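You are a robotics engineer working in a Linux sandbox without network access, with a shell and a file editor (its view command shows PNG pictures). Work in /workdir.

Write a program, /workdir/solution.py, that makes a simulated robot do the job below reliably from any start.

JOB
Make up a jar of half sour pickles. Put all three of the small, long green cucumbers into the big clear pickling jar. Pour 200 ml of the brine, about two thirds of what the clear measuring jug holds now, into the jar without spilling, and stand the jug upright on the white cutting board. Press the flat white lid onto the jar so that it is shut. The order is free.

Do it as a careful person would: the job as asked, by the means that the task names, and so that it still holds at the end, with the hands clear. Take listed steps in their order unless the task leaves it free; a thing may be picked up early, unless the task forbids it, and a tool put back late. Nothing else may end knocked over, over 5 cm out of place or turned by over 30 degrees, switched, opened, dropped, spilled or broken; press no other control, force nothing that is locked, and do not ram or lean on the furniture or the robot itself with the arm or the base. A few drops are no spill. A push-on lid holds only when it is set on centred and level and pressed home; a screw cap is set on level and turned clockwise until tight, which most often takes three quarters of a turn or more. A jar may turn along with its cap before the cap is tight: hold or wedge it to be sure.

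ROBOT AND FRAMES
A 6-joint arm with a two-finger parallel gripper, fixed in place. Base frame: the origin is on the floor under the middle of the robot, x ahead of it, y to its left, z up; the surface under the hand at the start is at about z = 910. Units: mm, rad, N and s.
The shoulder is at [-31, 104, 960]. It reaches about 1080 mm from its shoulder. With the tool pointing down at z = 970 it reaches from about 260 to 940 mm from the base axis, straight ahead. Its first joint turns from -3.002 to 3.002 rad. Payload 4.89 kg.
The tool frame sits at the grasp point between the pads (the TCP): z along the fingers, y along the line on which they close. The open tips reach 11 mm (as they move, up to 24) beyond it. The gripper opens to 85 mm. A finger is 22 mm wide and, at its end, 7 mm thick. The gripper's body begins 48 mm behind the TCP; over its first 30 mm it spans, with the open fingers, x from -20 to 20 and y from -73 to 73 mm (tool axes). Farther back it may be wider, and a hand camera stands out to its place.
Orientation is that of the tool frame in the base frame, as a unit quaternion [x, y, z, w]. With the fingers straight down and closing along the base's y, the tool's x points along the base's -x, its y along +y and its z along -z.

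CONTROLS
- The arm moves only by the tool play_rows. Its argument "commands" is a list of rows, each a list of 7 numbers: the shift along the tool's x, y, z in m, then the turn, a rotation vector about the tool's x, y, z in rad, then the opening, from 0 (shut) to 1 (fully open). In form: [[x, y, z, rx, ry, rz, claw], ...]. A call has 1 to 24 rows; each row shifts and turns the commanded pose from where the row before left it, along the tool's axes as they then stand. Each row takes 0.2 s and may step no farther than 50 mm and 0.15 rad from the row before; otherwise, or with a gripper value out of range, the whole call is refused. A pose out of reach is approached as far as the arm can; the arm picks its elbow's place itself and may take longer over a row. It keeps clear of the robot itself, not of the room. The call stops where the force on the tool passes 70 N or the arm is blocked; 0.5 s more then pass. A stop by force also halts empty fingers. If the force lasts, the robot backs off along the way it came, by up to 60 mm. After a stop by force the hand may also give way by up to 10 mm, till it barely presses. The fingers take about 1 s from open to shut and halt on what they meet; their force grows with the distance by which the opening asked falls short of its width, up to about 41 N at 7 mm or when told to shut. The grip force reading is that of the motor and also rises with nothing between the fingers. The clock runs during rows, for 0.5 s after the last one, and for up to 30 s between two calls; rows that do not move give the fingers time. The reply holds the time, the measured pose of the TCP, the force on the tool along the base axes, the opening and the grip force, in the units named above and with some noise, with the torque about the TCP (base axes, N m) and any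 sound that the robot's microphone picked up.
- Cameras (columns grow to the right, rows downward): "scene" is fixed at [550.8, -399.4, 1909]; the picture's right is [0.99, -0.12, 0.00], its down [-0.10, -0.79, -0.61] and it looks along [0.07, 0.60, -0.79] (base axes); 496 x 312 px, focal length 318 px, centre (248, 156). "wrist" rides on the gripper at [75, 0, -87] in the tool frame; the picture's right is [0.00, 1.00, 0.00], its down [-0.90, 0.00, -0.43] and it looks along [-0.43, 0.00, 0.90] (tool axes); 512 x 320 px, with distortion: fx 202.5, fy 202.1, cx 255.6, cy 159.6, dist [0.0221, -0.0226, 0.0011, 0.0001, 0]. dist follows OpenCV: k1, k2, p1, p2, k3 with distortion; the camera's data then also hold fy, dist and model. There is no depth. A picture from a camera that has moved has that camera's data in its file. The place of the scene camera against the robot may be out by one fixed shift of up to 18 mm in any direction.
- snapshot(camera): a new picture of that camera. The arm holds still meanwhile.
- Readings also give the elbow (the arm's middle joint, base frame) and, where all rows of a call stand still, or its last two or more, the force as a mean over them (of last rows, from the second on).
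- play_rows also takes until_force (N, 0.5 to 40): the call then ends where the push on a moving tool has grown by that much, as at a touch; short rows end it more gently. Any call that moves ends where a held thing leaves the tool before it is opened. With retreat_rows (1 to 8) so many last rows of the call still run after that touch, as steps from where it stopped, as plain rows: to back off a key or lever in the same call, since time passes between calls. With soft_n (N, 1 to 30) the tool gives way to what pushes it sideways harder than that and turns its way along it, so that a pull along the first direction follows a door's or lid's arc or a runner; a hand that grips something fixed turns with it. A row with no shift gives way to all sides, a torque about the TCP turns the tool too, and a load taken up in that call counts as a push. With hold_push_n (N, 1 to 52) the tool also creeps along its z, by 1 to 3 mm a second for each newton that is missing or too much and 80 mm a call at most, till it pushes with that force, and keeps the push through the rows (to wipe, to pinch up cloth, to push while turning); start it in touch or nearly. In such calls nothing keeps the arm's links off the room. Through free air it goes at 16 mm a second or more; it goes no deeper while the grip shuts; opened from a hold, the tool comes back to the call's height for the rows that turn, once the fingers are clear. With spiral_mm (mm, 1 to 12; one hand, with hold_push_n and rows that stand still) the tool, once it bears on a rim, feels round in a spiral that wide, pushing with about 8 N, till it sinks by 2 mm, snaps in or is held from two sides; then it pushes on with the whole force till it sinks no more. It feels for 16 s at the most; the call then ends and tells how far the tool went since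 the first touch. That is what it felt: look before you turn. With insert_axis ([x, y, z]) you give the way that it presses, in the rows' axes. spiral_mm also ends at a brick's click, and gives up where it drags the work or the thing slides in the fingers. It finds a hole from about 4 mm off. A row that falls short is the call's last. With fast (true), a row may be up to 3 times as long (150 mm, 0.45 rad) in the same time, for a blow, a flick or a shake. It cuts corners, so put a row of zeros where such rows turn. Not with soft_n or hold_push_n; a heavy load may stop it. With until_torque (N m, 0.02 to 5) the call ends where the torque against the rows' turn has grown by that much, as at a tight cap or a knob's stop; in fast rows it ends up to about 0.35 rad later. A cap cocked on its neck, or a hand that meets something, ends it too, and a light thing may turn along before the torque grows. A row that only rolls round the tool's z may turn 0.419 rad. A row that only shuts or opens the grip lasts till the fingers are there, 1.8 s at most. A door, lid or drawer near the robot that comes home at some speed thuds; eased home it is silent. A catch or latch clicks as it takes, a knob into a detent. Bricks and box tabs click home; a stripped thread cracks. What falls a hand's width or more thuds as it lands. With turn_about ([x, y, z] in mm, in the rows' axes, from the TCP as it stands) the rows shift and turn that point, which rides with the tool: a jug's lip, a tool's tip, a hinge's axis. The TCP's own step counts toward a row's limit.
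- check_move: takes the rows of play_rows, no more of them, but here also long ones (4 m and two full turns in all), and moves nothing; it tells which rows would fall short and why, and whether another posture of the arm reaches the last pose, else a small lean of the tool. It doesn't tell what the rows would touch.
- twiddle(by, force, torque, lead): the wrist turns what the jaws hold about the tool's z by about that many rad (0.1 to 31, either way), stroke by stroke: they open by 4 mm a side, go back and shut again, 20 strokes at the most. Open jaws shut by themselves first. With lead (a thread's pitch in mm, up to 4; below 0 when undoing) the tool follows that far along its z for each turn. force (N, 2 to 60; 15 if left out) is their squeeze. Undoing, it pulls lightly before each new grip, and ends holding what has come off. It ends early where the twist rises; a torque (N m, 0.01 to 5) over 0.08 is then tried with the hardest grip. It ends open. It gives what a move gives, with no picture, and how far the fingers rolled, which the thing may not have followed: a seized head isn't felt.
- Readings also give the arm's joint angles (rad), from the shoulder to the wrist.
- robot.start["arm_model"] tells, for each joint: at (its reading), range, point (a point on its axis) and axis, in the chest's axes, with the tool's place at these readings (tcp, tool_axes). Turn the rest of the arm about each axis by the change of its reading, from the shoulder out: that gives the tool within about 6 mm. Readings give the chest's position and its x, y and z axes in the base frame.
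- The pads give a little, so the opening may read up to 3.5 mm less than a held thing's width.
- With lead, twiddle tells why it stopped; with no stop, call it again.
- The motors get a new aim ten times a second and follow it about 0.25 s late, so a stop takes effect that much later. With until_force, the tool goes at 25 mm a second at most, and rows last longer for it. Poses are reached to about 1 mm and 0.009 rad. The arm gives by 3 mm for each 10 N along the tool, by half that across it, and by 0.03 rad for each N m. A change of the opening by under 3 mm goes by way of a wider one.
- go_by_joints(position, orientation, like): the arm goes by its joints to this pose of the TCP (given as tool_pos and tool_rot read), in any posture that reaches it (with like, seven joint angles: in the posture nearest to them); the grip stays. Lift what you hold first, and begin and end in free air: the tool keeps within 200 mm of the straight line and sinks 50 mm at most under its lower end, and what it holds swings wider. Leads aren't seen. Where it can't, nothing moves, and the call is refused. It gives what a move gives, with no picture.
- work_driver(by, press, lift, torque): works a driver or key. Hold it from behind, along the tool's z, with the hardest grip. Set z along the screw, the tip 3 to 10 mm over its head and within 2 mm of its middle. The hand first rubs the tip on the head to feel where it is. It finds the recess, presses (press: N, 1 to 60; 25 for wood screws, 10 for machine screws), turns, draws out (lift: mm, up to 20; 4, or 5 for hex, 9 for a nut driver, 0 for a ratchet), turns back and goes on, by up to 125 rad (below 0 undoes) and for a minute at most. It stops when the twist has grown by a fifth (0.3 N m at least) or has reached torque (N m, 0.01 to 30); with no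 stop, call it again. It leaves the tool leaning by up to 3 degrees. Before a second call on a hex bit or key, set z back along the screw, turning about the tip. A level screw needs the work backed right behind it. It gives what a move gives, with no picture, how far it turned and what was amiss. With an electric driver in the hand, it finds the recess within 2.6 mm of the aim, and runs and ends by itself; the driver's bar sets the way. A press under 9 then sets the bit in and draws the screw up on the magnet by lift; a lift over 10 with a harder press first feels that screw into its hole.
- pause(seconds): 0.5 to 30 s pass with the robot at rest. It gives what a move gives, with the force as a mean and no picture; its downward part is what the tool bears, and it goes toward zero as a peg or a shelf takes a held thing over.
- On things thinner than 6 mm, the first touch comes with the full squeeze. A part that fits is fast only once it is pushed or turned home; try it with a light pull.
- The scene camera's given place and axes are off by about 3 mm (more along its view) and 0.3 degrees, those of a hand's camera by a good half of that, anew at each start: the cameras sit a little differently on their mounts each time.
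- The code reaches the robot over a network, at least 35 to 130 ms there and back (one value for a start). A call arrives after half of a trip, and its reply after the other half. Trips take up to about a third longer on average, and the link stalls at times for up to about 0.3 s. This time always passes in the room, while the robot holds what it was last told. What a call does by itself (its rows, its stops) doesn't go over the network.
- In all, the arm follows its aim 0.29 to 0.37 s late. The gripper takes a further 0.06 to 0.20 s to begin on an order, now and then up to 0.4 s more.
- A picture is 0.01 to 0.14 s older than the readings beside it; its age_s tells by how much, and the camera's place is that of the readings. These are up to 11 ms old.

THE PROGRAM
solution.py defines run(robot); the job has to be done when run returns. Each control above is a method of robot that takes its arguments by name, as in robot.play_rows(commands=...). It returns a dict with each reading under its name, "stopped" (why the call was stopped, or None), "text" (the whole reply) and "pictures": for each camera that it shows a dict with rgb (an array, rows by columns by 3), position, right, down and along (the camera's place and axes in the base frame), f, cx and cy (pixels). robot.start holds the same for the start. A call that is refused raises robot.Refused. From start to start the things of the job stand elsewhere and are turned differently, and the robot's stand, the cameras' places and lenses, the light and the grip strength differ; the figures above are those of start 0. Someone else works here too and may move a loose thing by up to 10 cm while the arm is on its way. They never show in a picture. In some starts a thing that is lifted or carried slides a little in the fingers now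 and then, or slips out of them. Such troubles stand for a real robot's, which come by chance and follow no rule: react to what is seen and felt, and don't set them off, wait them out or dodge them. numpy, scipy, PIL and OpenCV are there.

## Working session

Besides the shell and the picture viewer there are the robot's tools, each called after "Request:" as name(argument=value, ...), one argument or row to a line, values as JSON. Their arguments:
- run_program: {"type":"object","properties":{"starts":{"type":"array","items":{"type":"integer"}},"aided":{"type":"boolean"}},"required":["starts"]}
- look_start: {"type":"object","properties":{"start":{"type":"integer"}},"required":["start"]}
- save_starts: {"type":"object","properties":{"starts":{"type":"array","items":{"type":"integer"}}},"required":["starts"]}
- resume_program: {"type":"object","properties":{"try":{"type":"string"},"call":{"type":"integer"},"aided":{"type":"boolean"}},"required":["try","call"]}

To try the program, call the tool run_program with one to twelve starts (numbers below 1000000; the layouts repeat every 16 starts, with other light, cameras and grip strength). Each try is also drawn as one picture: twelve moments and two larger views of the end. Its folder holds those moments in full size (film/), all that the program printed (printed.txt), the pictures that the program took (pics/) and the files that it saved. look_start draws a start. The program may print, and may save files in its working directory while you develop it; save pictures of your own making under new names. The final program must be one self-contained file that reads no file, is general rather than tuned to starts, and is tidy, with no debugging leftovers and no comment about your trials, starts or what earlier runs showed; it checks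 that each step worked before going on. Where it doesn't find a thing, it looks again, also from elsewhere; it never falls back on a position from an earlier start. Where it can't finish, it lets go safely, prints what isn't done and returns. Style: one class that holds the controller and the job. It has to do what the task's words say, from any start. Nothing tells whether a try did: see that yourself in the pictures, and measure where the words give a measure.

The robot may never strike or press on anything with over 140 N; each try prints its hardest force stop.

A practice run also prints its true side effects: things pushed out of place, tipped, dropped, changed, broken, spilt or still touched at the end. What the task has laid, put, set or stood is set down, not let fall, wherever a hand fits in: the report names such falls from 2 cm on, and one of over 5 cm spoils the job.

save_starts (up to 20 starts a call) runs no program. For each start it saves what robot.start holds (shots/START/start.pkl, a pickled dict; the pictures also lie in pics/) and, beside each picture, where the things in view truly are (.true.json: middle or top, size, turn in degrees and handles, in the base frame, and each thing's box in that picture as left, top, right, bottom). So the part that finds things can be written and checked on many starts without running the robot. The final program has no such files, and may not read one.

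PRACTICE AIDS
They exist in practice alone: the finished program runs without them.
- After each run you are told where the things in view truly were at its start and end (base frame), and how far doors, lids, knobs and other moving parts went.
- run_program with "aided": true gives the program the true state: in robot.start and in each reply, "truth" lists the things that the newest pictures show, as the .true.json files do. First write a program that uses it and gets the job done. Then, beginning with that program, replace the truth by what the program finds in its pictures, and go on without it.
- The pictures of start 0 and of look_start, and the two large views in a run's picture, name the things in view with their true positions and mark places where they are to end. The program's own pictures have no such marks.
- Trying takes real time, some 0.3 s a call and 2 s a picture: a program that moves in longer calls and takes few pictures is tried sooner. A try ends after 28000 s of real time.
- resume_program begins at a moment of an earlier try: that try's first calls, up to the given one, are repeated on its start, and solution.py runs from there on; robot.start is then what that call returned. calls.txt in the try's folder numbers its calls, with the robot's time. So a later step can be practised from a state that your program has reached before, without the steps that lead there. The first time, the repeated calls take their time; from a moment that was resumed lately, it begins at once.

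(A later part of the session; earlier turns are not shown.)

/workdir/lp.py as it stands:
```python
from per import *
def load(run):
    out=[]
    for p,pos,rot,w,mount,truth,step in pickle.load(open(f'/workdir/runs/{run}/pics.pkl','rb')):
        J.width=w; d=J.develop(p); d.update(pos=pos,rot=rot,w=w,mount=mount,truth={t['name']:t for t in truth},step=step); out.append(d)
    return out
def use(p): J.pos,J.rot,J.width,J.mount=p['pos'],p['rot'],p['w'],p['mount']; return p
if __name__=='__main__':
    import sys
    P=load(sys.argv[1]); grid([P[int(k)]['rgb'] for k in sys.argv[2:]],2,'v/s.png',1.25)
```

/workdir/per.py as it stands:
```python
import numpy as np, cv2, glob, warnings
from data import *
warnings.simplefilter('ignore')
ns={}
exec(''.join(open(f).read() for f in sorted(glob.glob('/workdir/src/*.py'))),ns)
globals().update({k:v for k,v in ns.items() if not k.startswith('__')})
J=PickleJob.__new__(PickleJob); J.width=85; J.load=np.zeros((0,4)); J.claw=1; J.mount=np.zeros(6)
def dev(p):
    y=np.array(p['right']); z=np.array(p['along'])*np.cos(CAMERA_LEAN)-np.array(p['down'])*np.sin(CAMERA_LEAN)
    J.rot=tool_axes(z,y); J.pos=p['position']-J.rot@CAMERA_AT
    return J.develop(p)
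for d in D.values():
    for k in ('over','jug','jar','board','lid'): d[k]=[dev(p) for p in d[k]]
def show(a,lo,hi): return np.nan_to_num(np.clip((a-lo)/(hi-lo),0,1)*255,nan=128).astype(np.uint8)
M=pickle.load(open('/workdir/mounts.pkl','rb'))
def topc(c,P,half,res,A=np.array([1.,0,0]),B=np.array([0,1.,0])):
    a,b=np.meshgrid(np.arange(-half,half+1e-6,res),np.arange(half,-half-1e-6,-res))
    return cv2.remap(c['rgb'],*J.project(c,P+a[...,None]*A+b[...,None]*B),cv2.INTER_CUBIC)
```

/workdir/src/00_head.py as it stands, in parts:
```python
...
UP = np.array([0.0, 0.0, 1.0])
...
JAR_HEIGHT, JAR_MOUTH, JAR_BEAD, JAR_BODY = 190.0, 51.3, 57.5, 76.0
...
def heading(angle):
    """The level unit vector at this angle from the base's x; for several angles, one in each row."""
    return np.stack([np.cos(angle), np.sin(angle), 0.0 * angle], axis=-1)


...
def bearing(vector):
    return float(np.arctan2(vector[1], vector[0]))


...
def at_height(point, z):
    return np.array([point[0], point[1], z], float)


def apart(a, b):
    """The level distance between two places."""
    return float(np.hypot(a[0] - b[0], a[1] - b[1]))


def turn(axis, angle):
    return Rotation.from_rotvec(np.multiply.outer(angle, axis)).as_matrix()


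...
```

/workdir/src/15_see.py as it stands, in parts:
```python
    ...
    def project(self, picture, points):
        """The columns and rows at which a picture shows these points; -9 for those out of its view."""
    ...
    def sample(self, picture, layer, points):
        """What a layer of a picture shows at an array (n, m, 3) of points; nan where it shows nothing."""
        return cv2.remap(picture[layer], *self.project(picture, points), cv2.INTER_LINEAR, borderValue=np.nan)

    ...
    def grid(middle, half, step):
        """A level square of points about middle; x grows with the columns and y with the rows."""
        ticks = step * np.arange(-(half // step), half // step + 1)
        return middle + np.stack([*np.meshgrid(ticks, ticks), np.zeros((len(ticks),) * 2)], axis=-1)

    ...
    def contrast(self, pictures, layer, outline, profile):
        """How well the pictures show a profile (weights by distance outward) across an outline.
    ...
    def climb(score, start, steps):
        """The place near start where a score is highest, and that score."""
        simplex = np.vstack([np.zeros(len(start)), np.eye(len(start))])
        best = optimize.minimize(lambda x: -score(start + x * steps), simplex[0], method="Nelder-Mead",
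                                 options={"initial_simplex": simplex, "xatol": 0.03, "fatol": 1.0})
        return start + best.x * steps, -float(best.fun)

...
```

Request:
run_program(
  starts=[0,6],
  aided=true,
)

```text
start 0: the program ran to its end; ended at 1012 s after 594 calls; force stops 0; side effects: none; picture: runs/024_start0/film.png
truly, at the start (base frame, mm): pickling cucumber middle [475.0, 602.0, 935.0], turned -129.0 degrees; pickling jar middle [791.0, 315.0, 1005.0], turned 65.0 degrees; pickling cucumber middle [410.0, 728.0, 934.0], turned 11.0 degrees; pickling cucumber middle [526.0, 477.0, 934.0], turned 40.0 degrees; measuring jug middle [929.0, 50.0, 982.0], turned 109.0 degrees; cutting board top [466.0, 593.0, 920.0], turned -45.0 degrees
truly, at the end (base frame, mm): pickling jar middle [791.0, 315.0, 1005.0], turned 65.0 degrees; measuring jug middle [929.0, 50.0, 982.0], turned 109.0 degrees; jar lid middle [622.0, -42.0, 916.0], turned -45.0 degrees
truly, parts that move: toaster lever slides from 0 (shut) to 48 (open) mm: -0 at the start, -0 to -0 on the way, -0 at the end; box flap turns from 0 (shut) to 150 (open) degrees: -0 at the start, -0 to -0 on the way, -0 at the end; cancel button slides from 0 (shut) to 2 (open) mm: -0 at the start, -0 to -0 on the way, -0 at the end; browning dial turns from 0 (shut) to 250 (open) degrees: 0 at the start, 0 to 0 on the way, 0 at the end; bowl cupboard drawer slides from 0 (shut) to 475 (open) mm: 0 at the start, 0 to 0 on the way, 0 at the end; blender speed dial turns from 0 (shut) to 120 (open) degrees: 0 at the start, 0 to 0 on the way, 0 at the end; left wall cupboard door turns from 0 (shut) to 108 (open) degrees: 0 at the start, 0 to 0 on the way, 0 at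 the end; blender drive turns from 0 (shut) to 180 (open) degrees: -0 at the start, -0 to -0 on the way, -0 at the end
[622,-42,916]y-45t0
 pic 148 jar[791,315,1005]y65t0jug[929,50,982]y109t0lid[622,-42,916]y-45t0
 934.4 spot_jar [[0.53, [792.6, 311.8, 910.0]], [0.23, [781.7, 574.0, 910.0]], [0.2, [454.7, -65.3, 910.0]]] 
 pic 149 jar[791,315,1005]y65t0jug[929,50,982]y109t0
 939.9 spot_jar [[0.48, [790.5, 314.7, 910.0]], [0.42, [932.6, 377.8, 910.0]], [0.41, [909.6, 346.4, 910.0]]] 
 pic 150 jar[791,315,1005]y65t0jug[929,50,982]y109t0
 943.0 spot_jar [[0.52, [817.2, 452.7, 910.0]], [0.43, [790.5, 314.2, 910.0]], [0.14, [826.6, 347.2, 910.0]]] 
 pic 151 jar[791,315,1005]y65t0jug[929,50,982]y109t0
 946.9 spot_jar [[0.54, [837.1, 488.9, 910.0]], [0.45, [882.0, 520.9, 910.0]], [0.39, [947.9, 436.2, 910.0]]] 
 pic 152 jar[791,315,1005]y65t0jug[929,50,982]y109t0
 949.7 spot_jar [[0.49, [848.1, 662.9, 910.0]], [0.29, [767.6, 594.1, 910.0]], [0.29, [810.4, 628.0, 910.0]]] 
 pic 153 jar[791,315,1005]y65t0jug[929,50,982]y109t0lid[630,946,1086]y136t0
 953.8 spot_jar [[0.26, [898.5, 686.7, 910.0]], [0.19, [859.1, 679.4, 910.0]], [0.17, [843.3, 641.9, 910.0]]] 
 pic 154 jar[791,315,1005]y65t0jug[929,50,982]y109t0
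 963.3 spot_jar [[0.31, [924.8, 708.4, 910.0]], [0.28, [923.3, 589.0, 910.0]], [0.17, [819.7, 753.9, 910.0]]] 
 pic 155 jar[791,315,1005]y65t0jug[929,50,982]y109t0lid[622,-42,916]y-45t0
 969.5 spot_jar [[0.35, [313.2, -21.5, 910.0]], [0.22, [468.2, -60.9, 910.0]], [0.19, [447.6, -55.9, 910.0]]] 
 pic 156 jar[791,315,1005]y65t0jug[929,50,982]y109t0lid[622,-42,916]y-45t0
 973.6 spot_jar [[0.28, [339.8, -78.7, 910.0]], [0.27, [338.3, -5.4, 910.0]], [0.1, [419.6, -10.5, 910.0]]] 
 pic 157 jar[791,315,1005]y65t0jug[929,50,982]y109t0lid[622,-42,916]y-45t0
 976.9 spot_jar [[0.31, [411.6, -50.8, 910.0]], [0.29, [470.2, 6.6, 910.0]], [0.17, [311.9, -122.3, 910.0]]] 
 pic 158 jar[791,315,1005]y65t0jug[929,50,982]y109t0lid[622,-42,916]y-45t0
 pic 159 jar[791,315,1005]y65t0jug[929,50,982]y109t0
 pic 160 jar[791,315,1005]y65t0jug[929,50,982]y109t0lid[622,-42,916]y-45t0
 pic 161 jar[791,315,1005]y65t0jug[929,50,982]y109t0lid[622,-42,916]y-45t0
 pic 162 jar[791,315,1005]y65t0jug[929,50,982]y109t0lid[622,-42,916]y-45t0
 1008.7 spot_jar [[0.73, [793.6, 314.3, 910.0]], [0.2, [773.9, 572.3, 910.0]], [0.19, [1020.2, 450.3, 910.0]]] 
Trouble at 1009 s: the jar is not to be seen
    1011.8 weigh -0.12 ((1.5,), [-0.02, 0.01, 0.0], 85.3, 0.1, 0)
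 1011.8 let_go  
Not done: pouring the brine and standing the jug on the board; pressing the lid onto the jar; seeing that the jug still stands on the board

start 6: the program ran to its end; ended at 1136 s after 608 calls; force stops 0; side effects: none; picture: runs/024_start6/film.png
truly, at the start (base frame, mm): pickling cucumber middle [546.0, 602.0, 935.0], turned -129.0 degrees; pickling jar middle [727.0, 185.0, 1005.0], turned -126.0 degrees; pickling cucumber middle [460.0, 692.0, 934.0], turned 57.0 degrees; pickling cucumber middle [516.0, 475.0, 934.0], turned -159.0 degrees; measuring jug middle [920.0, 334.0, 982.0], turned 39.0 degrees; cutting board top [537.0, 593.0, 920.0], turned -45.0 degrees
truly, at the end (base frame, mm): pickling jar middle [727.0, 185.0, 1005.0], turned -126.0 degrees; measuring jug middle [535.0, 591.0, 992.0], turned 103.0 degrees; cutting board top [537.0, 593.0, 920.0], turned -45.0 degrees; cutting board middle [550.0, 580.0, 915.0], turned -45.0 degrees; paper towel roll middle [369.0, 749.0, 945.0], turned -138.0 degrees; dried chili pepper middle [623.0, 765.0, 912.0], turned -93.0 degrees; paper towel middle [331.0, 748.0, 910.0]; small glass bowl middle [597.0, 831.0, 933.0], turned -45.0 degrees; salt lid middle [701.0, 946.0, 1086.0], turned 136.0 degrees; lime middle [809.0, 752.0, 933.0], turned -40.0 degrees; measuring spoon middle [706.0, 962.0, 1091.0], turned -107.0 degrees
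truly, parts that move: toaster lever slides from 0 (shut) to 48 (open) mm: -0 at the start, -0 to -0 on the way, -0 at the end; box flap turns from 0 (shut) to 150 (open) degrees: -0 at the start, -0 to -0 on the way, -0 at the end; cancel button slides from 0 (shut) to 2 (open) mm: -0 at the start, -0 to -0 on the way, -0 at the end; browning dial turns from 0 (shut) to 250 (open) degrees: 0 at the start, 0 to 0 on the way, 0 at the end; bowl cupboard drawer slides from 0 (shut) to 475 (open) mm: 0 at the start, 0 to 0 on the way, 0 at the end
992]y103t0lid[727,185,1097]y-26t0
       1034.7 spot_lid [[0.49, [726.7, 186.6, 1093.0]], [0.07, [691.9, 192.6, 1093.0]], [0.06, [709.1, 159.0, 1093.0]]] 
       * 1042.4 [726.7, 186.4, 1127.3] [0.0, 0.1, 0.7] [0.02, 0.02, 0.02] 0.0 31.1 ['stopped in row 20: the force on the tool changed by as much as was ask']
    1042.4 touch_lid -1.7 
Trouble at 1047 s: the arm does not reach its goal
    1049.0 weigh -0.16 ((1.5,), [0.01, -0.05, 0.01], 0.0, 33.0, 205)
 1055.1 let_go  
 pic 99 jar[727,185,1005]y-126t0jug[535,591,992]y103t0lid[727,185,1097]y-26t0
 1063.3 spot_lid [[0.49, [726.7, 185.4, 1093.0]], [0.06, [753.4, 202.5, 1093.0]], [0.06, [736.4, 157.5, 1093.0]]] 
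 pic 100 jar[727,185,1005]y-126t0jug[535,591,992]y103t0lid[727,185,1097]y-26t0
 1066.0 spot_lid [[0.49, [726.8, 185.4, 1093.0]], [0.08, [735.0, 211.3, 1093.0]], [0.05, [751.9, 175.3, 1093.0]]] 
       pic 101 jar[727,185,1005]y-126t0jug[535,591,992]y103t0lid[727,185,1097]y-26t0
       1074.6 spot_lid [[0.49, [726.7, 186.7, 1093.0]], [0.49, [726.7, 186.8, 1093.0]], [0.06, [699.4, 164.0, 1093.0]]] 
       * 1082.1 [726.3, 185.8, 1127.3] [0.1, 0.4, 1.2] [0.03, -0.01, -0.01] 0.3 30.7 ['stopped in row 18: the force on the tool changed by as much as was ask']
    1082.1 touch_lid -1.7 
Trouble at 1087 s: the arm does not reach its goal
    1088.7 weigh -0.09 ((1.5,), [0.01, -0.02, 0.0], 0.3, 33.1, 205)
 1094.8 let_go  
 pic 102 jar[727,185,1005]y-126t0jug[535,591,992]y103t0lid[727,185,1097]y-26t0
 1102.8 spot_lid [[0.5, [726.8, 185.8, 1093.0]], [0.06, [754.0, 202.3, 1093.0]], [0.06, [737.1, 157.4, 1093.0]]] 
 pic 103 jar[727,185,1005]y-126t0jug[535,591,992]y103t0lid[727,185,1097]y-26t0
 1105.4 spot_lid [[0.5, [726.8, 185.4, 1093.0]], [0.08, [735.6, 211.2, 1093.0]], [0.05, [751.3, 175.4, 1093.0]]] 
       pic 104 jar[727,185,1005]y-126t0jug[535,591,992]y103t0lid[727,185,1097]y-26t0
       1114.0 spot_lid [[0.49, [727.0, 186.4, 1093.0]], [0.07, [705.1, 161.1, 1093.0]], [0.06, [692.3, 192.0, 1093.0]]] 
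       * 1121.4 [725.6, 184.4, 1127.2] [0.8, 0.8, 1.8] [-0.02, -0.03, 0.02] 0.1 30.8 ['stopped in row 17: the force on the tool changed by as much as was ask']
    1121.4 touch_lid -1.8 
 1125.9 press_lid True [726.4, 184.2, 1185.6]
 pic 105 jar[727,185,1005]y-126t0jug[535,591,992]y103t0lid[701,946,1086]y136t0
 1135.4 spot_jug [[0.83, [538.1, 576.7, 920.0], -1.34], [0.19, [409.6, 500.6, 920.0], 0.12], [0.16, [455.3, 594.8, 920.0], 2.9]] 
3 cucumbers and about 205 ml of brine went into the jar, and it is shut.
```

```bash
cd /workdir && grep -n -v "pic " runs/024_start0/printed.txt | cut -c1-170 | sed -n 8,60p; echo ======; grep -v "pic " runs/024_start6/printed.txt | cut -c1-170 | awk 'NR>8' | grep -v "weigh\|carry" | head -120
```

```text
18:    57.1 spot_jar [[0.71, [791.4, 313.9, 910.0]], [0.39, [854.7, 416.8, 910.0]], [0.38, [928.7, 341.6, 910.0]]] 
19: 57.1 get_bearings  
21: 62.0 spot_cucumbers [[[527.0, 478.5, 935.0], -2.43], [[474.5, 601.0, 935.0], 0.89], [[411.4, 727.7, 935.0], -2.96]] 
23:    71.5 spot_cucumbers [[[526.8, 478.8, 935.0], -2.45]] 
24: 87.1 fetch_cucumber  
26:    91.8 spot_jar [[0.74, [790.1, 315.6, 910.0]], [0.27, [852.9, 391.0, 910.0]], [0.26, [827.3, 425.8, 910.0]]] 
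27:    102.5 weigh 0.16 ((1,), [0.0, -0.03, 0.0], 38.0, 0.1, 0)
28: 104.6 drop_cucumber  
30: 113.6 spot_cucumbers [[[474.4, 600.8, 935.0], 0.89], [[411.5, 727.6, 935.0], -2.96]] 
32:    121.5 spot_cucumbers [[[475.2, 602.5, 935.0], 0.89]] 
33: 138.2 fetch_cucumber  
35:    147.9 spot_jar [[0.76, [790.1, 315.5, 910.0]], [0.3, [826.5, 427.2, 910.0]], [0.24, [853.0, 390.4, 910.0]]] 
36:    157.8 weigh -0.01 ((1,), [-0.01, -0.01, -0.01], 38.0, 0.1, 0)
37: 159.9 drop_cucumber  
39: 168.8 spot_cucumbers [[[411.4, 727.9, 935.0], -2.96]] 
41:    175.1 spot_cucumbers [[[411.1, 727.1, 935.0], -2.95]] 
42: 193.9 fetch_cucumber  
44:    200.9 spot_jar [[0.69, [791.5, 312.7, 910.0]], [0.33, [664.8, 336.3, 910.0]], [0.28, [865.5, 236.5, 910.0]]] 
45:    211.5 weigh -0.14 ((1,), [0.04, 0.01, -0.01], 37.0, 0.0, 0)
46: 213.5 drop_cucumber  
48: 218.7 spot_jar [[0.49, [790.6, 314.3, 910.0]], [0.4, [909.5, 347.0, 910.0]], [0.32, [918.7, 391.9, 910.0]]] 
50: 221.8 spot_jar [[0.53, [817.5, 453.4, 910.0]], [0.4, [790.9, 314.2, 910.0]], [0.13, [826.3, 348.1, 910.0]]] 
52: 225.7 spot_jar [[0.56, [837.4, 489.7, 910.0]], [0.37, [948.3, 437.0, 910.0]], [0.37, [791.0, 314.7, 910.0]]] 
58: 263.4 spot_jar [[0.73, [792.7, 313.4, 910.0]], [0.28, [1153.5, 260.7, 910.0]], [0.23, [778.0, 573.8, 910.0]]] 
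60: 268.0 spot_jar [[0.49, [790.6, 314.7, 910.0]], [0.42, [932.2, 378.0, 910.0]], [0.41, [907.9, 347.1, 910.0]]] 
62: 271.0 spot_jar [[0.43, [790.3, 314.2, 910.0]], [0.22, [659.1, 305.8, 910.0]], [0.13, [826.4, 347.7, 910.0]]] 
64: 276.3 spot_jar [[0.41, [792.0, 313.8, 910.0]], [0.29, [729.8, 309.0, 910.0]], [0.24, [755.3, 428.4, 910.0]]] 
66: 280.8 spot_jar [[0.56, [1283.3, 205.7, 910.0]], [0.32, [1196.8, 306.9, 910.0]], [0.29, [1143.8, 359.1, 910.0]]] 
68: 283.9 spot_jar [[0.36, [1141.5, 205.4, 910.0]], [0.35, [1173.0, 321.9, 910.0]], [0.3, [1188.4, 280.9, 910.0]]] 
70: 288.4 spot_jar [[0.4, [1149.8, 242.9, 910.0]], [0.24, [1187.2, 193.2, 910.0]], [0.14, [1263.5, 217.6, 910.0]]] 
72: 293.6 spot_jar [[0.5, [847.7, 662.4, 910.0]], [0.3, [766.8, 593.8, 910.0]], [0.3, [809.7, 627.9, 910.0]]] 
74: 297.7 spot_jar [[0.25, [1005.2, 749.2, 910.0]], [0.24, [899.6, 687.6, 910.0]], [0.22, [869.8, 665.1, 910.0]]] 
76: 307.5 spot_jar [[0.34, [934.5, 699.6, 910.0]], [0.24, [949.5, 565.3, 910.0]], [0.16, [823.8, 755.3, 910.0]]] 
82: 339.5 spot_jar [[0.6, [791.6, 312.3, 910.0]], [0.5, [777.7, 461.8, 910.0]], [0.28, [877.6, 422.0, 910.0]]] 
84: 344.0 spot_jar [[0.52, [790.5, 314.3, 910.0]], [0.42, [931.9, 377.4, 910.0]], [0.4, [907.9, 346.8, 910.0]]] 
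86: 347.0 spot_jar [[0.53, [817.0, 453.1, 910.0]], [0.42, [790.6, 314.2, 910.0]], [0.24, [820.6, 312.8, 910.0]]] 
88: 350.8 spot_jar [[0.54, [837.7, 490.2, 910.0]], [0.39, [949.2, 437.5, 910.0]], [0.37, [791.8, 314.2, 910.0]]] 
90: 353.4 spot_jar [[0.53, [820.6, 491.8, 910.0]], [0.49, [870.7, 526.9, 910.0]], [0.4, [791.7, 313.6, 910.0]]] 
92: 356.9 spot_jar [[0.67, [970.3, 512.5, 910.0]], [0.5, [858.1, 549.1, 910.0]], [0.47, [767.1, 350.7, 910.0]]] 
94: 360.4 spot_jar [[0.5, [874.5, 597.8, 910.0]], [0.42, [1048.6, 465.6, 910.0]], [0.3, [1047.6, 498.4, 910.0]]] 
96: 363.2 spot_jar [[0.65, [1012.9, 470.3, 910.0]], [0.5, [972.6, 424.5, 910.0]], [0.5, [791.5, 313.7, 910.0]]] 
98: 367.1 spot_jar [[0.61, [995.0, 402.6, 910.0]], [0.52, [963.5, 385.6, 910.0]], [0.29, [1060.6, 465.0, 910.0]]] 
100: 369.9 spot_jar [[0.67, [972.5, 335.8, 910.0]], [0.34, [1022.4, 404.9, 910.0]], [0.3, [1046.8, 432.8, 910.0]]] 
106: 406.3 spot_jar [[0.62, [792.1, 312.1, 910.0]], [0.31, [1145.2, 252.4, 910.0]], [0.27, [1017.3, 455.7, 910.0]]] 
107:Trouble at 406 s: the jar is not to be seen
108:    409.4 weigh -0.07 ((1.5,), [-0.01, -0.01, 0.03], 85.3, 0.1, 0)
109: 409.4 let_go  
111: 413.7 spot_jar [[0.43, [789.6, 314.9, 910.0]], [0.41, [895.9, 362.3, 910.0]], [0.39, [923.4, 389.8, 910.0]]] 
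113: 418.6 spot_jar [[0.53, [791.6, 313.3, 910.0]], [0.34, [758.8, 330.3, 910.0]], [0.27, [883.3, 298.8, 910.0]]] 
115: 422.5 spot_jar [[0.4, [791.6, 314.3, 910.0]], [0.35, [858.2, 368.3, 910.0]], [0.29, [713.8, 388.6, 910.0]]] 
121: 460.3 spot_jar [[0.6, [791.3, 312.5, 910.0]], [0.41, [1147.3, 258.7, 910.0]], [0.25, [764.5, 586.2, 910.0]]] 
123: 465.1 spot_jar [[0.5, [790.3, 314.4, 910.0]], [0.42, [931.7, 377.7, 910.0]], [0.41, [907.4, 347.0, 910.0]]] 
125: 468.0 spot_jar [[0.37, [790.8, 313.8, 910.0]], [0.13, [827.1, 347.8, 910.0]], [0.1, [824.0, 299.2, 910.0]]] 
======
 58.9 get_bearings  
 63.1 spot_cucumbers [[[513.8, 475.9, 935.0], -2.73], [[544.9, 601.7, 935.0], 0.88], [[461.1, 694.5, 935.0], 1.01]] 
    72.2 spot_cucumbers [[[545.5, 603.1, 935.0], 0.89]] 
 89.2 fetch_cucumber  
    94.7 spot_jar [[0.74, [726.0, 186.3, 910.0]], [0.31, [652.4, 108.5, 910.0]], [0.25, [707.4, 292.7, 910.0]]] 
 108.7 drop_cucumber  
 115.8 spot_cucumbers [[[513.8, 475.6, 935.0], -2.73]] 
    123.8 spot_cucumbers [[[514.4, 477.1, 935.0], -2.74]] 
 141.1 fetch_cucumber  
    146.3 spot_jar [[0.74, [727.9, 186.2, 910.0]], [0.37, [641.9, 121.3, 910.0]], [0.27, [685.6, 107.7, 910.0]]] 
 158.0 drop_cucumber  
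 164.8 spot_cucumbers [] 
 167.8 spot_cucumbers [[[460.4, 693.6, 935.0], 1.01]] 
    176.4 spot_cucumbers [[[459.8, 694.0, 935.0], 1.0]] 
 193.1 fetch_cucumber  
    199.2 spot_jar [[0.55, [724.1, 185.8, 910.0]], [0.3, [651.7, 108.0, 910.0]], [0.27, [684.1, 284.2, 910.0]]] 
    202.0 spot_jar [[0.56, [727.3, 186.5, 910.0]], [0.53, [657.4, 44.5, 910.0]], [0.18, [707.4, 233.5, 910.0]]] 
    205.6 spot_jar [[0.56, [727.6, 185.3, 910.0]], [0.3, [721.0, 267.8, 910.0]], [0.18, [755.3, 282.7, 910.0]]] 
    210.2 spot_jar [[0.43, [727.7, 185.1, 910.0]], [0.39, [675.4, 300.0, 910.0]], [0.37, [738.2, 212.5, 910.0]]] 
    242.1 spot_jar [[0.72, [726.5, 186.0, 910.0]], [0.35, [1033.5, 374.2, 910.0]], [0.28, [808.4, 583.2, 910.0]]] 
    246.7 spot_jar [[0.58, [659.7, 67.7, 910.0]], [0.51, [727.1, 186.4, 910.0]], [0.28, [661.4, 271.6, 910.0]]] 
    249.9 spot_jar [[0.55, [724.2, 185.4, 910.0]], [0.38, [673.3, 39.9, 910.0]], [0.26, [609.8, 122.8, 910.0]]] 
    253.7 spot_jar [[0.64, [727.0, 185.5, 910.0]], [0.51, [628.0, 301.0, 910.0]], [0.39, [704.9, 264.8, 910.0]]] 
    257.0 spot_jar [[0.58, [725.7, 185.6, 910.0]], [0.36, [798.4, 153.3, 910.0]], [0.14, [766.9, 166.0, 910.0]]] 
    260.0 spot_jar [[0.6, [725.9, 186.9, 910.0]], [0.29, [691.5, 278.1, 910.0]], [0.21, [728.9, 284.0, 910.0]]] 
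    263.3 spot_jar [[0.54, [725.5, 185.6, 910.0]], [0.37, [796.3, 153.8, 910.0]], [0.12, [765.1, 167.4, 910.0]]] 
    266.3 spot_jar [[0.57, [726.0, 186.3, 910.0]], [0.28, [691.3, 277.8, 910.0]], [0.28, [728.3, 291.0, 910.0]]] 
    269.9 spot_jar [[0.5, [660.3, 68.2, 910.0]], [0.48, [801.0, 228.7, 910.0]], [0.39, [726.7, 186.1, 910.0]]] 
    273.3 spot_jar [[0.46, [634.3, -9.7, 910.0]], [0.18, [724.8, 10.6, 910.0]], [0.08, [582.7, 77.4, 910.0]]] 
    309.8 spot_jar [[0.62, [727.1, 185.9, 910.0]], [0.41, [1034.3, 382.9, 910.0]], [0.39, [1224.4, 259.5, 910.0]]] 
    313.7 spot_jar [[0.57, [660.9, 67.7, 910.0]], [0.49, [726.6, 186.3, 910.0]], [0.23, [718.7, 267.8, 910.0]]] 
    317.1 spot_jar [[0.58, [723.8, 185.3, 910.0]], [0.37, [672.8, 39.5, 910.0]], [0.25, [609.8, 122.1, 910.0]]] 
    320.6 spot_jar [[0.64, [727.2, 185.7, 910.0]], [0.5, [628.5, 301.7, 910.0]], [0.39, [705.1, 265.8, 910.0]]] 
    323.9 spot_jar [[0.57, [725.5, 185.4, 910.0]], [0.39, [797.6, 152.2, 910.0]], [0.37, [749.8, 82.4, 910.0]]] 
    326.8 spot_jar [[0.6, [726.1, 186.3, 910.0]], [0.26, [729.4, 291.4, 910.0]], [0.26, [692.2, 277.7, 910.0]]] 
Trouble at 327 s: the jar is not plainly seen
    * 346.8 [460.5, 692.2, 949.2] [0.3, 0.7, 0.0] [0.01, 0.01, -0.04] 27.3 13.0 ['stopped in row 13: the force on the tool changed by as much as was ask']
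 352.8 let_go  
 360.5 spot_cucumbers [[[461.8, 694.3, 935.0], 1.02]] 
    368.4 spot_cucumbers [[[460.7, 693.7, 935.0], 1.0]] 
 386.2 fetch_cucumber  
    391.8 spot_jar [[0.58, [726.0, 186.1, 910.0]], [0.29, [649.0, 110.4, 910.0]], [0.29, [707.3, 291.7, 910.0]]] 
    394.6 spot_jar [[0.56, [727.6, 186.6, 910.0]], [0.53, [657.4, 44.4, 910.0]], [0.2, [707.5, 232.5, 910.0]]] 
    398.1 spot_jar [[0.51, [727.6, 185.1, 910.0]], [0.28, [722.8, 267.2, 910.0]], [0.12, [767.9, 288.0, 910.0]]] 
    402.6 spot_jar [[0.41, [727.8, 185.5, 910.0]], [0.39, [676.4, 299.9, 910.0]], [0.34, [739.2, 213.5, 910.0]]] 
    434.1 spot_jar [[0.43, [727.2, 185.5, 910.0]], [0.26, [1216.1, 270.5, 910.0]], [0.25, [837.9, 565.9, 910.0]]] 
    438.2 spot_jar [[0.58, [660.7, 67.1, 910.0]], [0.54, [726.5, 186.4, 910.0]], [0.2, [607.1, 235.7, 910.0]]] 
    441.6 spot_jar [[0.52, [723.9, 185.3, 910.0]], [0.37, [671.8, 38.2, 910.0]], [0.27, [638.1, 37.0, 910.0]]] 
    445.2 spot_jar [[0.61, [727.0, 185.6, 910.0]], [0.5, [628.8, 301.0, 910.0]], [0.43, [705.1, 265.5, 910.0]]] 
    448.4 spot_jar [[0.57, [725.8, 185.6, 910.0]], [0.39, [798.9, 152.3, 910.0]], [0.36, [652.3, 263.9, 910.0]]] 
    451.5 spot_jar [[0.59, [726.6, 186.8, 910.0]], [0.28, [692.0, 277.9, 910.0]], [0.25, [729.1, 282.3, 910.0]]] 
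    454.6 spot_jar [[0.56, [725.4, 185.8, 910.0]], [0.4, [804.4, 175.4, 910.0]], [0.14, [764.2, 167.6, 910.0]]] 
    457.6 spot_jar [[0.6, [726.0, 186.5, 910.0]], [0.28, [691.7, 278.2, 910.0]], [0.27, [729.5, 290.1, 910.0]]] 
    460.6 spot_jar [[0.56, [725.5, 186.2, 910.0]], [0.41, [797.9, 152.3, 910.0]], [0.37, [748.2, 82.2, 910.0]]] 
    463.6 spot_jar [[0.58, [725.9, 186.4, 910.0]], [0.28, [691.4, 278.3, 910.0]], [0.26, [729.3, 290.4, 910.0]]] 
Trouble at 464 s: the jar is not plainly seen
    * 479.9 [460.1, 693.4, 948.6] [-0.1, -0.5, 0.5] [0.0, -0.01, 0.0] 27.0 10.9 ['stopped in row 13: the force on the tool changed by as much as was ask']
 486.0 let_go  
 493.6 spot_cucumbers [[[460.6, 695.5, 935.0], 1.01]] 
    501.6 spot_cucumbers [[[459.1, 694.3, 935.0], 1.0]] 
 518.9 fetch_cucumber  
    525.4 spot_jar [[0.55, [725.8, 186.6, 910.0]], [0.27, [682.8, 283.3, 910.0]], [0.16, [759.7, 224.1, 910.0]]] 
    528.2 spot_jar [[0.53, [655.8, 44.9, 910.0]], [0.5, [728.0, 186.2, 910.0]], [0.17, [705.5, 234.0, 910.0]]] 
    531.2 spot_jar [[0.82, [725.2, 184.5, 910.0]], [0.32, [690.6, 167.1, 910.0]], [0.19, [729.1, 19.0, 910.0]]] 
    534.7 spot_jar [[0.56, [727.6, 185.3, 910.0]], [0.3, [721.0, 268.5, 910.0]], [0.17, [806.6, 168.0, 910.0]]] 
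    568.3 spot_jar [[0.57, [725.9, 185.7, 910.0]], [0.32, [811.2, 583.1, 910.0]], [0.31, [1035.5, 373.3, 910.0]]] 
    572.5 spot_jar [[0.64, [726.9, 185.4, 910.0]], [0.48, [629.5, 301.8, 910.0]], [0.46, [811.5, 178.7, 910.0]]] 
    575.7 spot_jar [[0.77, [727.0, 184.8, 910.0]], [0.52, [672.4, 245.8, 910.0]], [0.48, [643.0, 272.9, 910.0]]] 
 588.3 drop_cucumber  
 593.8 spot_jar [[0.58, [726.6, 185.5, 910.0]], [0.49, [630.2, 301.4, 910.0]], [0.32, [704.7, 266.4, 910.0]]] 
 599.1 spot_jug [[0.81, [908.1, 325.0, 910.0], -2.46], [0.22, [967.4, 293.7, 910.0], -2.59], [0.21, [973.8, 344.6, 910.0], 1.49]] 
       599.1 pouring_side -1.68 
       599.1 standing_place [[528.4, 572.5, 920.0], -1.4] 
    599.1 better_place [[[0.1, -56.8, 135.7], '..'], [809.3, 323.2, 910.0], -2.11] 
    626.3 lift_jug  
       * 638.4 [761.0, 353.8, 1048.2] [0.6, -1.5, -1.9] [0.06, -0.01, -0.04] 5.7 39.9 ['stopped in row 21: the force on the tool changed by as much as was ask']
    643.2 set_jug_down  
    649.7 spot_jug [[0.8, [807.8, 325.5, 910.0], -2.13], [0.16, [691.5, 311.5, 910.0], -2.77], [0.14, [857.9, 208.1, 910.0], -0.96]] 
    649.7 pouring_side -1.68 
    649.7 standing_place [[528.4, 572.5, 920.0], -1.4] 
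       * 667.2 [848.8, 413.7, 1016.1] [0.1, -1.0, -0.2] [0.04, -0.02, 0.0] 27.9 0.1 ['stopped in row 13: the force on the tool changed by as much as was ask']
    672.3 lift_jug  
 672.3 fetch_jug [[-96.0, -8.5, 105.2], '..'] 
       718.5 spot_jar [[0.81, [726.2, 186.8, 910.0]], [0.22, [675.9, 203.9, 910.0]], [0.14, [803.7, 242.8, 910.0]]] 
    718.5 glance_at_jar  
    718.5 pouring_side -1.88 
 846.1 pour  
    846.1 standing_place [[528.4, 572.5, 920.0], -1.4] 
       * 862.5 [504.1, 665.0, 1030.8] [-0.3, -0.1, -2.7] [0.18, 0.08, 0.03] 10.0 40.6 ['stopped in row 19: the force on the tool changed by as much as was ask']
    868.2 set_jug_down  
 868.2 stand_jug  
 876.8 spot_jug [[0.8, [539.1, 577.3, 920.0], -1.35], [0.16, [448.9, 459.6, 920.0], 0.1], [0.15, [408.5, 499.4, 920.0], -1.37]] 
 881.4 spot_jar [[0.56, [727.3, 186.4, 910.0]], [0.36, [646.9, 256.7, 910.0]], [0.35, [731.9, 107.9, 910.0]]] 
 885.4 spot_jar [[0.71, [727.6, 184.8, 910.0]], [0.39, [675.4, 300.8, 910.0]], [0.27, [669.4, 95.7, 910.0]]] 
    889.0 spot_lid [[0.51, [692.8, -42.2, 910.0]], [0.08, [692.8, -58.2, 910.0]], [0.06, [728.5, -29.4, 910.0]]] 
    891.7 spot_edge [[626.7, -109.2, 910.0], 1.07] 
    894.4 spot_lid [[0.51, [693.0, -42.0, 910.0]], [0.06, [728.3, -29.2, 910.0]], [0.04, [665.0, -52.5, 910.0]]] 
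       900.8 spot_lid [[0.41, [692.2, -42.3, 910.0]], [0.08, [717.2, -46.2, 910.0]], [0.06, [694.6, -12.5, 910.0]]] 
    912.7 slide_lid  
    918.0 spot_lid [[0.5, [637.4, -98.5, 910.0]], [0.19, [481.8, -72.1, 910.0]], [0.06, [644.1, -66.1, 910.0]]] 
    918.0 hooking_side 1.47 
 942.8 fetch_lid [0.0, 1.0, 0.0] 
    942.8 hooking_side 1.47 
    953.5 spot_held_lid [[-1.0, -2.7, 61.2], [-0.01, 1.0, 0.04], 0.39] 
    953.5 spot_jar [[0.86, [725.7, 184.1, 910.0]], [0.35, [658.2, 101.5, 910.0]], [0.23, [706.7, 135.3, 910.0]]] 
    959.4 spot_held_lid [[-0.8, -3.6, 60.8], [-0.02, 1.0, 0.06], 0.45] 
    * 966.2 [720.2, 133.5, 1119.1] [-0.2, 0.3, 1.5] [0.02, 0.0, 0.0] 11.7 40.8 ['stopped in row 14: the force on the tool changed by as much as was ask']
    * 969.9 [719.2, 126.1, 1120.2] [0.0, -0.2, -0.4] [-0.03, 0.0, -0.03] 11.7 40.9 ['stopped in row 11: the force on the tool changed by as much as was ask']
 978.3 set_lid_on  
 987.9 spot_lid [[0.51, [724.5, 184.6, 1093.0]], [0.08, [733.5, 211.2, 1093.0]], [0.07, [704.9, 174.5, 1093.0]]] 
       996.6 spot_lid [[0.51, [725.1, 184.9, 1093.0]], [0.51, [725.0, 184.9, 1093.0]], [0.05, [700.2, 198.5, 1093.0]]] 
       * 1002.5 [724.9, 184.9, 1128.4] [0.0, -0.5, 0.2] [0.02, 0.0, -0.01] 0.0 30.1 ['stopped in row 15: the force on the tool changed by as much as was ask']
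    1002.5 touch_lid -0.6 
    * 1005.2 [725.8, 186.3, 1126.8] [3.5, 4.5, 23.8] [0.11, 0.06, 0.0] 0.0 30.8 ['heard: snap']
Trouble at 1007 s: the arm does not reach its goal
 1015.2 let_go  
 1023.5 spot_lid [[0.5, [726.6, 185.9, 1093.0]], [0.08, [736.6, 210.3, 1093.0]], [0.05, [751.8, 175.3, 1093.0]]] 
 1026.0 spot_lid [[0.49, [726.8, 185.6, 1093.0]], [0.06, [753.6, 202.3, 1093.0]], [0.06, [735.8, 158.5, 1093.0]]] 
       1034.7 spot_lid [[0.49, [726.7, 186.6, 1093.0]], [0.07, [691.9, 192.6, 1093.0]], [0.06, [709.1, 159.0, 1093.0]]] 
       * 1042.4 [726.7, 186.4, 1127.3] [0.0, 0.1, 0.7] [0.02, 0.02, 0.02] 0.0 31.1 ['stopped in row 20: the force on the tool changed by as much as was ask']
```

```bash
cd /workdir && grep -n "pic 2[1-3] \|pic 1[7-9] \|pic 20 " runs/024_start0/printed.txt | cut -c1-60 | head; python3 - <<'E'
from lp import *
ims=[]
for run,ks in (('024_start0',(9,21,22,23,29,30)),('024_start6',(9,21,22,23,24,30))):
    P=load(run)
    for k in ks:
        p=use(P[k]); c=np.array(p['truth']['pickling jar']['centre']); c=at_height(c,1100)
        u,v=J.project(p,c); u,v=int(u),int(v)
        im=np.pad(p['rgb'],((100,100),(100,100),(0,0)))[v+100-75:v+100+85,u+100-80:u+100+80]
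        ims.append(im); e=p['position']-c; print(run,k,p['step'],'lean',round(np.arccos(e[2]/np.linalg.norm(e)),2),round(np.linalg.norm(e)))
grid(ims,4,'v/s.png',2.2)
E
```

```text
40:    pic 17 jar[791,315,1005]y65t0jug[929,50,982]y109t0lid
43:    pic 18 jar[791,315,1005]y65t0jug[929,50,982]y109t0
47: pic 19 jar[791,315,1005]y65t0jug[929,50,982]y109t0
49: pic 20 jar[791,315,1005]y65t0jug[929,50,982]y109t0
51: pic 21 jar[791,315,1005]y65t0jug[929,50,982]y109t0
53: pic 22 jar[791,315,1005]y65t0jug[929,50,982]y109t0lid[62
54: pic 23 jar[791,315,1005]y65t0jug[929,50,982]y109t0
024_start0 9 get_bearings lean 0.43 241
024_start0 21  lean 0.45 243
024_start0 22  lean 0.86 383
024_start0 23  lean 0.65 288
024_start0 29  lean 0.42 240
024_start0 30  lean 0.98 314
024_start6 9 get_bearings lean 0.43 242
024_start6 21 drop_cucumber lean 0.41 241
024_start6 22 drop_cucumber lean 0.42 239
024_start6 23 drop_cucumber lean 0.39 271
024_start6 24 drop_cucumber lean 0.78 283
024_start6 30 drop_cucumber lean 0.43 241
```

View /workdir/v/s.png

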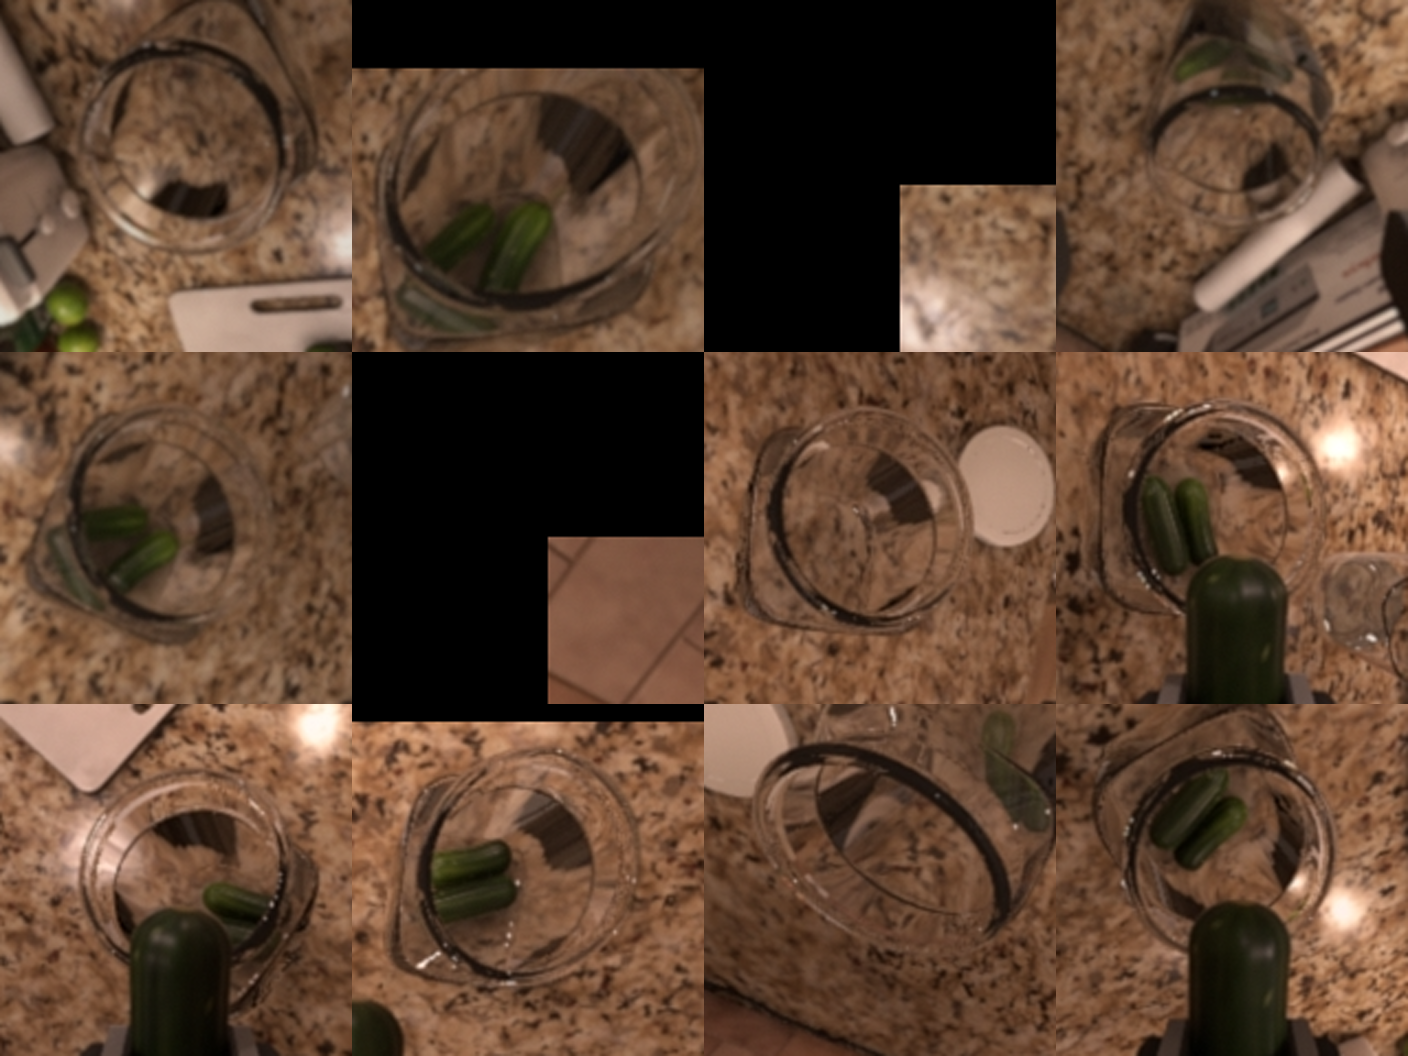

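```bash
cd /workdir && cat > jarset.py <<'E'
from lp import *
import os
S=[]
for k,d in D.items():
    for key in ('over','jug','jar','board','lid'):
        for p in d[key]:
            if k==31 and key!='over': continue
            q=dict(p); q.update(mount=M[k],jar=at_height(d['t0']['jar'],910),src=f'{k}{key}',step=key,w=85); S.append(q)
for run in sorted(os.listdir('runs')):
    if os.path.exists(f'runs/{run}/pics.pkl') and run>='022':
        P=load(run)
        for i,p in enumerate(P):
            t=p['truth']
            if 'pickling jar' in t and not ('jar lid' in t and t['jar lid']['centre'][2]>1000 and apart(t['jar lid']['centre'],t['pickling jar']['centre'])<60):
                p.update(jar=at_height(t['pickling jar']['centre'],910),src=f'{run}:{i}',mount=P[-1]['mount']); S.append(p)
def geom(p):
    e=p['position']-p['jar']-190*UP; return np.arccos(e[2]/np.linalg.norm(e)),np.linalg.norm(e),bearing(e)
def vis(p):
    J.mount=p['mount']; return np.isfinite(J.sample(p,'light',(p['jar']+190*UP+55*heading(geom(p)[2]+np.linspace(-1.3,1.3,30)))[None])).mean()
S=[p for p in S if vis(p)>0.7]
E
python3 - <<'E'
from jarset import *
print(len(S))
ims=[]
for lo,hi in ((0.1,.3),(.35,.5),(.5,.65),(.65,.8),(.8,.95),(.95,1.2)):
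    A=[]
    for p in S:
        lean,dist,b=geom(p)
        if lo<lean<hi and dist<400:
            J.mount=p['mount']; g=J.grid(np.zeros(3),90,0.5)@turn(UP,b).T+p['jar']+190*UP
            a=J.sample(p,'light',g); A.append(a-np.nanmedian(a))
    m=np.nanmean(A,0); print(lo,len(A),m[175:186,270:320:2].mean(0).round(1)); ims.append(show(m,-.8,.5))
grid(ims,3,'v/s.png',1.2)
E
```

```text
262
0.1 4 [-0.5 -0.5 -0.4 -0.4 -0.3 -0.4 -0.6 -0.9 -0.8 -0.6 -0.4 -0.1 -0.  -0.1
 -0.1 -0.1 -0.1 -0.1 -0.   0.   0.   0.1  0.1  0.1  0.1]
0.35 116 [-0.7 -0.7 -0.7 -0.7 -0.7 -0.7 -0.7 -0.8 -0.9 -1.  -0.9 -0.9 -0.9 -0.7
 -0.5 -0.3 -0.2 -0.3 -0.3 -0.3 -0.3 -0.3 -0.3 -0.3 -0.3]
0.5 49 [-0.6 -0.6 -0.5 -0.6 -0.6 -0.6 -0.6 -0.7 -0.8 -0.8 -1.  -1.1 -1.2 -1.1
 -0.7 -0.4 -0.2 -0.2 -0.2 -0.2 -0.3 -0.3 -0.3 -0.3 -0.3]
0.65 17 [-0.  -0.  -0.  -0.  -0.1 -0.1 -0.3 -0.6 -0.9 -1.1 -1.2 -1.2 -1.2 -1.
 -0.8 -0.6 -0.3 -0.1 -0.1 -0.1 -0.2 -0.2 -0.2 -0.2 -0.2]
0.8 8 [ 0.   0.   0.   0.  -0.  -0.1 -0.2 -0.6 -1.  -1.3 -1.3 -1.3 -1.4 -1.4
 -1.2 -0.9 -0.5 -0.2 -0.   0.   0.   0.  -0.1 -0.1 -0.1]
0.95 4 [-0.  -0.   0.   0.   0.1  0.1 -0.  -0.2 -0.4 -0.6 -0.6 -0.6 -0.5 -0.5
 -0.5 -0.4 -0.3 -0.3 -0.3 -0.3 -0.2 -0.1  0.1  0.1  0.1]
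```

View /workdir/v/s.png

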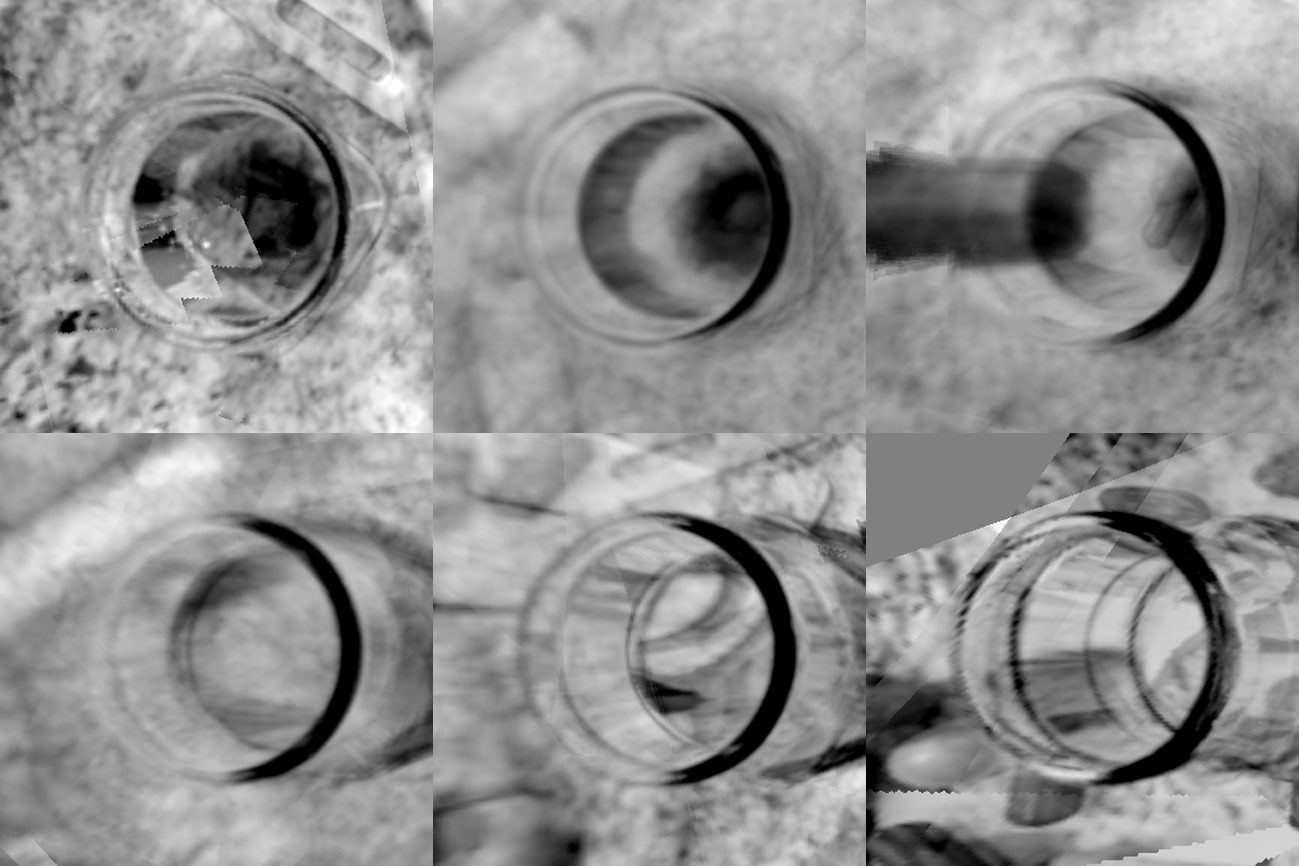

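```bash
cd /workdir && cat > t10.py <<'E'
from jarset import *
rim=1100
def mk(p,span,r2,dz,layer):
    def edge(place,radius,z,prof):
        def outline(eye):
            n=heading(bearing(eye[:2]-place)+np.linspace(-span,span,50)); return at_height(place,z)+radius*n,n
        return J.contrast([p],layer,outline,prof)
    return lambda pl:(edge(pl,JAR_MOUTH,rim,{-3.5:.5,-1.5:.5,1.5:-.5,3.5:-.5}),edge(pl,r2,rim-dz,{3.5:.5,1.5:.5,-1.5:-.5,-3.5:-.5}))
sel=[p for p in S if geom(p)[1]<400 and 0.35<geom(p)[0]<1.0]
print(len(sel))
for r2 in (54.5,55.5,56.5,57.5):
    print(r2,[round(np.mean([J.__setattr__('mount',p['mount']) or mk(p,1.25,r2,dz,'light')(J.climb(lambda x:mk(p,1.25,r2,dz,'light')(x)[0],p['jar'][:2],np.array([1.,1]))[0])[1] for p in sel[::6]]),2) for dz in (2,4,6,8)])
E
python3 t10.py | sed 's/np.float64//g'
```

```text
191
54.5 [(0.31), (0.42), (0.5), (0.56)]
55.5 [(0.57), (0.63), (0.68), (0.7)]
56.5 [(0.68), (0.71), (0.73), (0.72)]
57.5 [(0.65), (0.66), (0.65), (0.63)]
```

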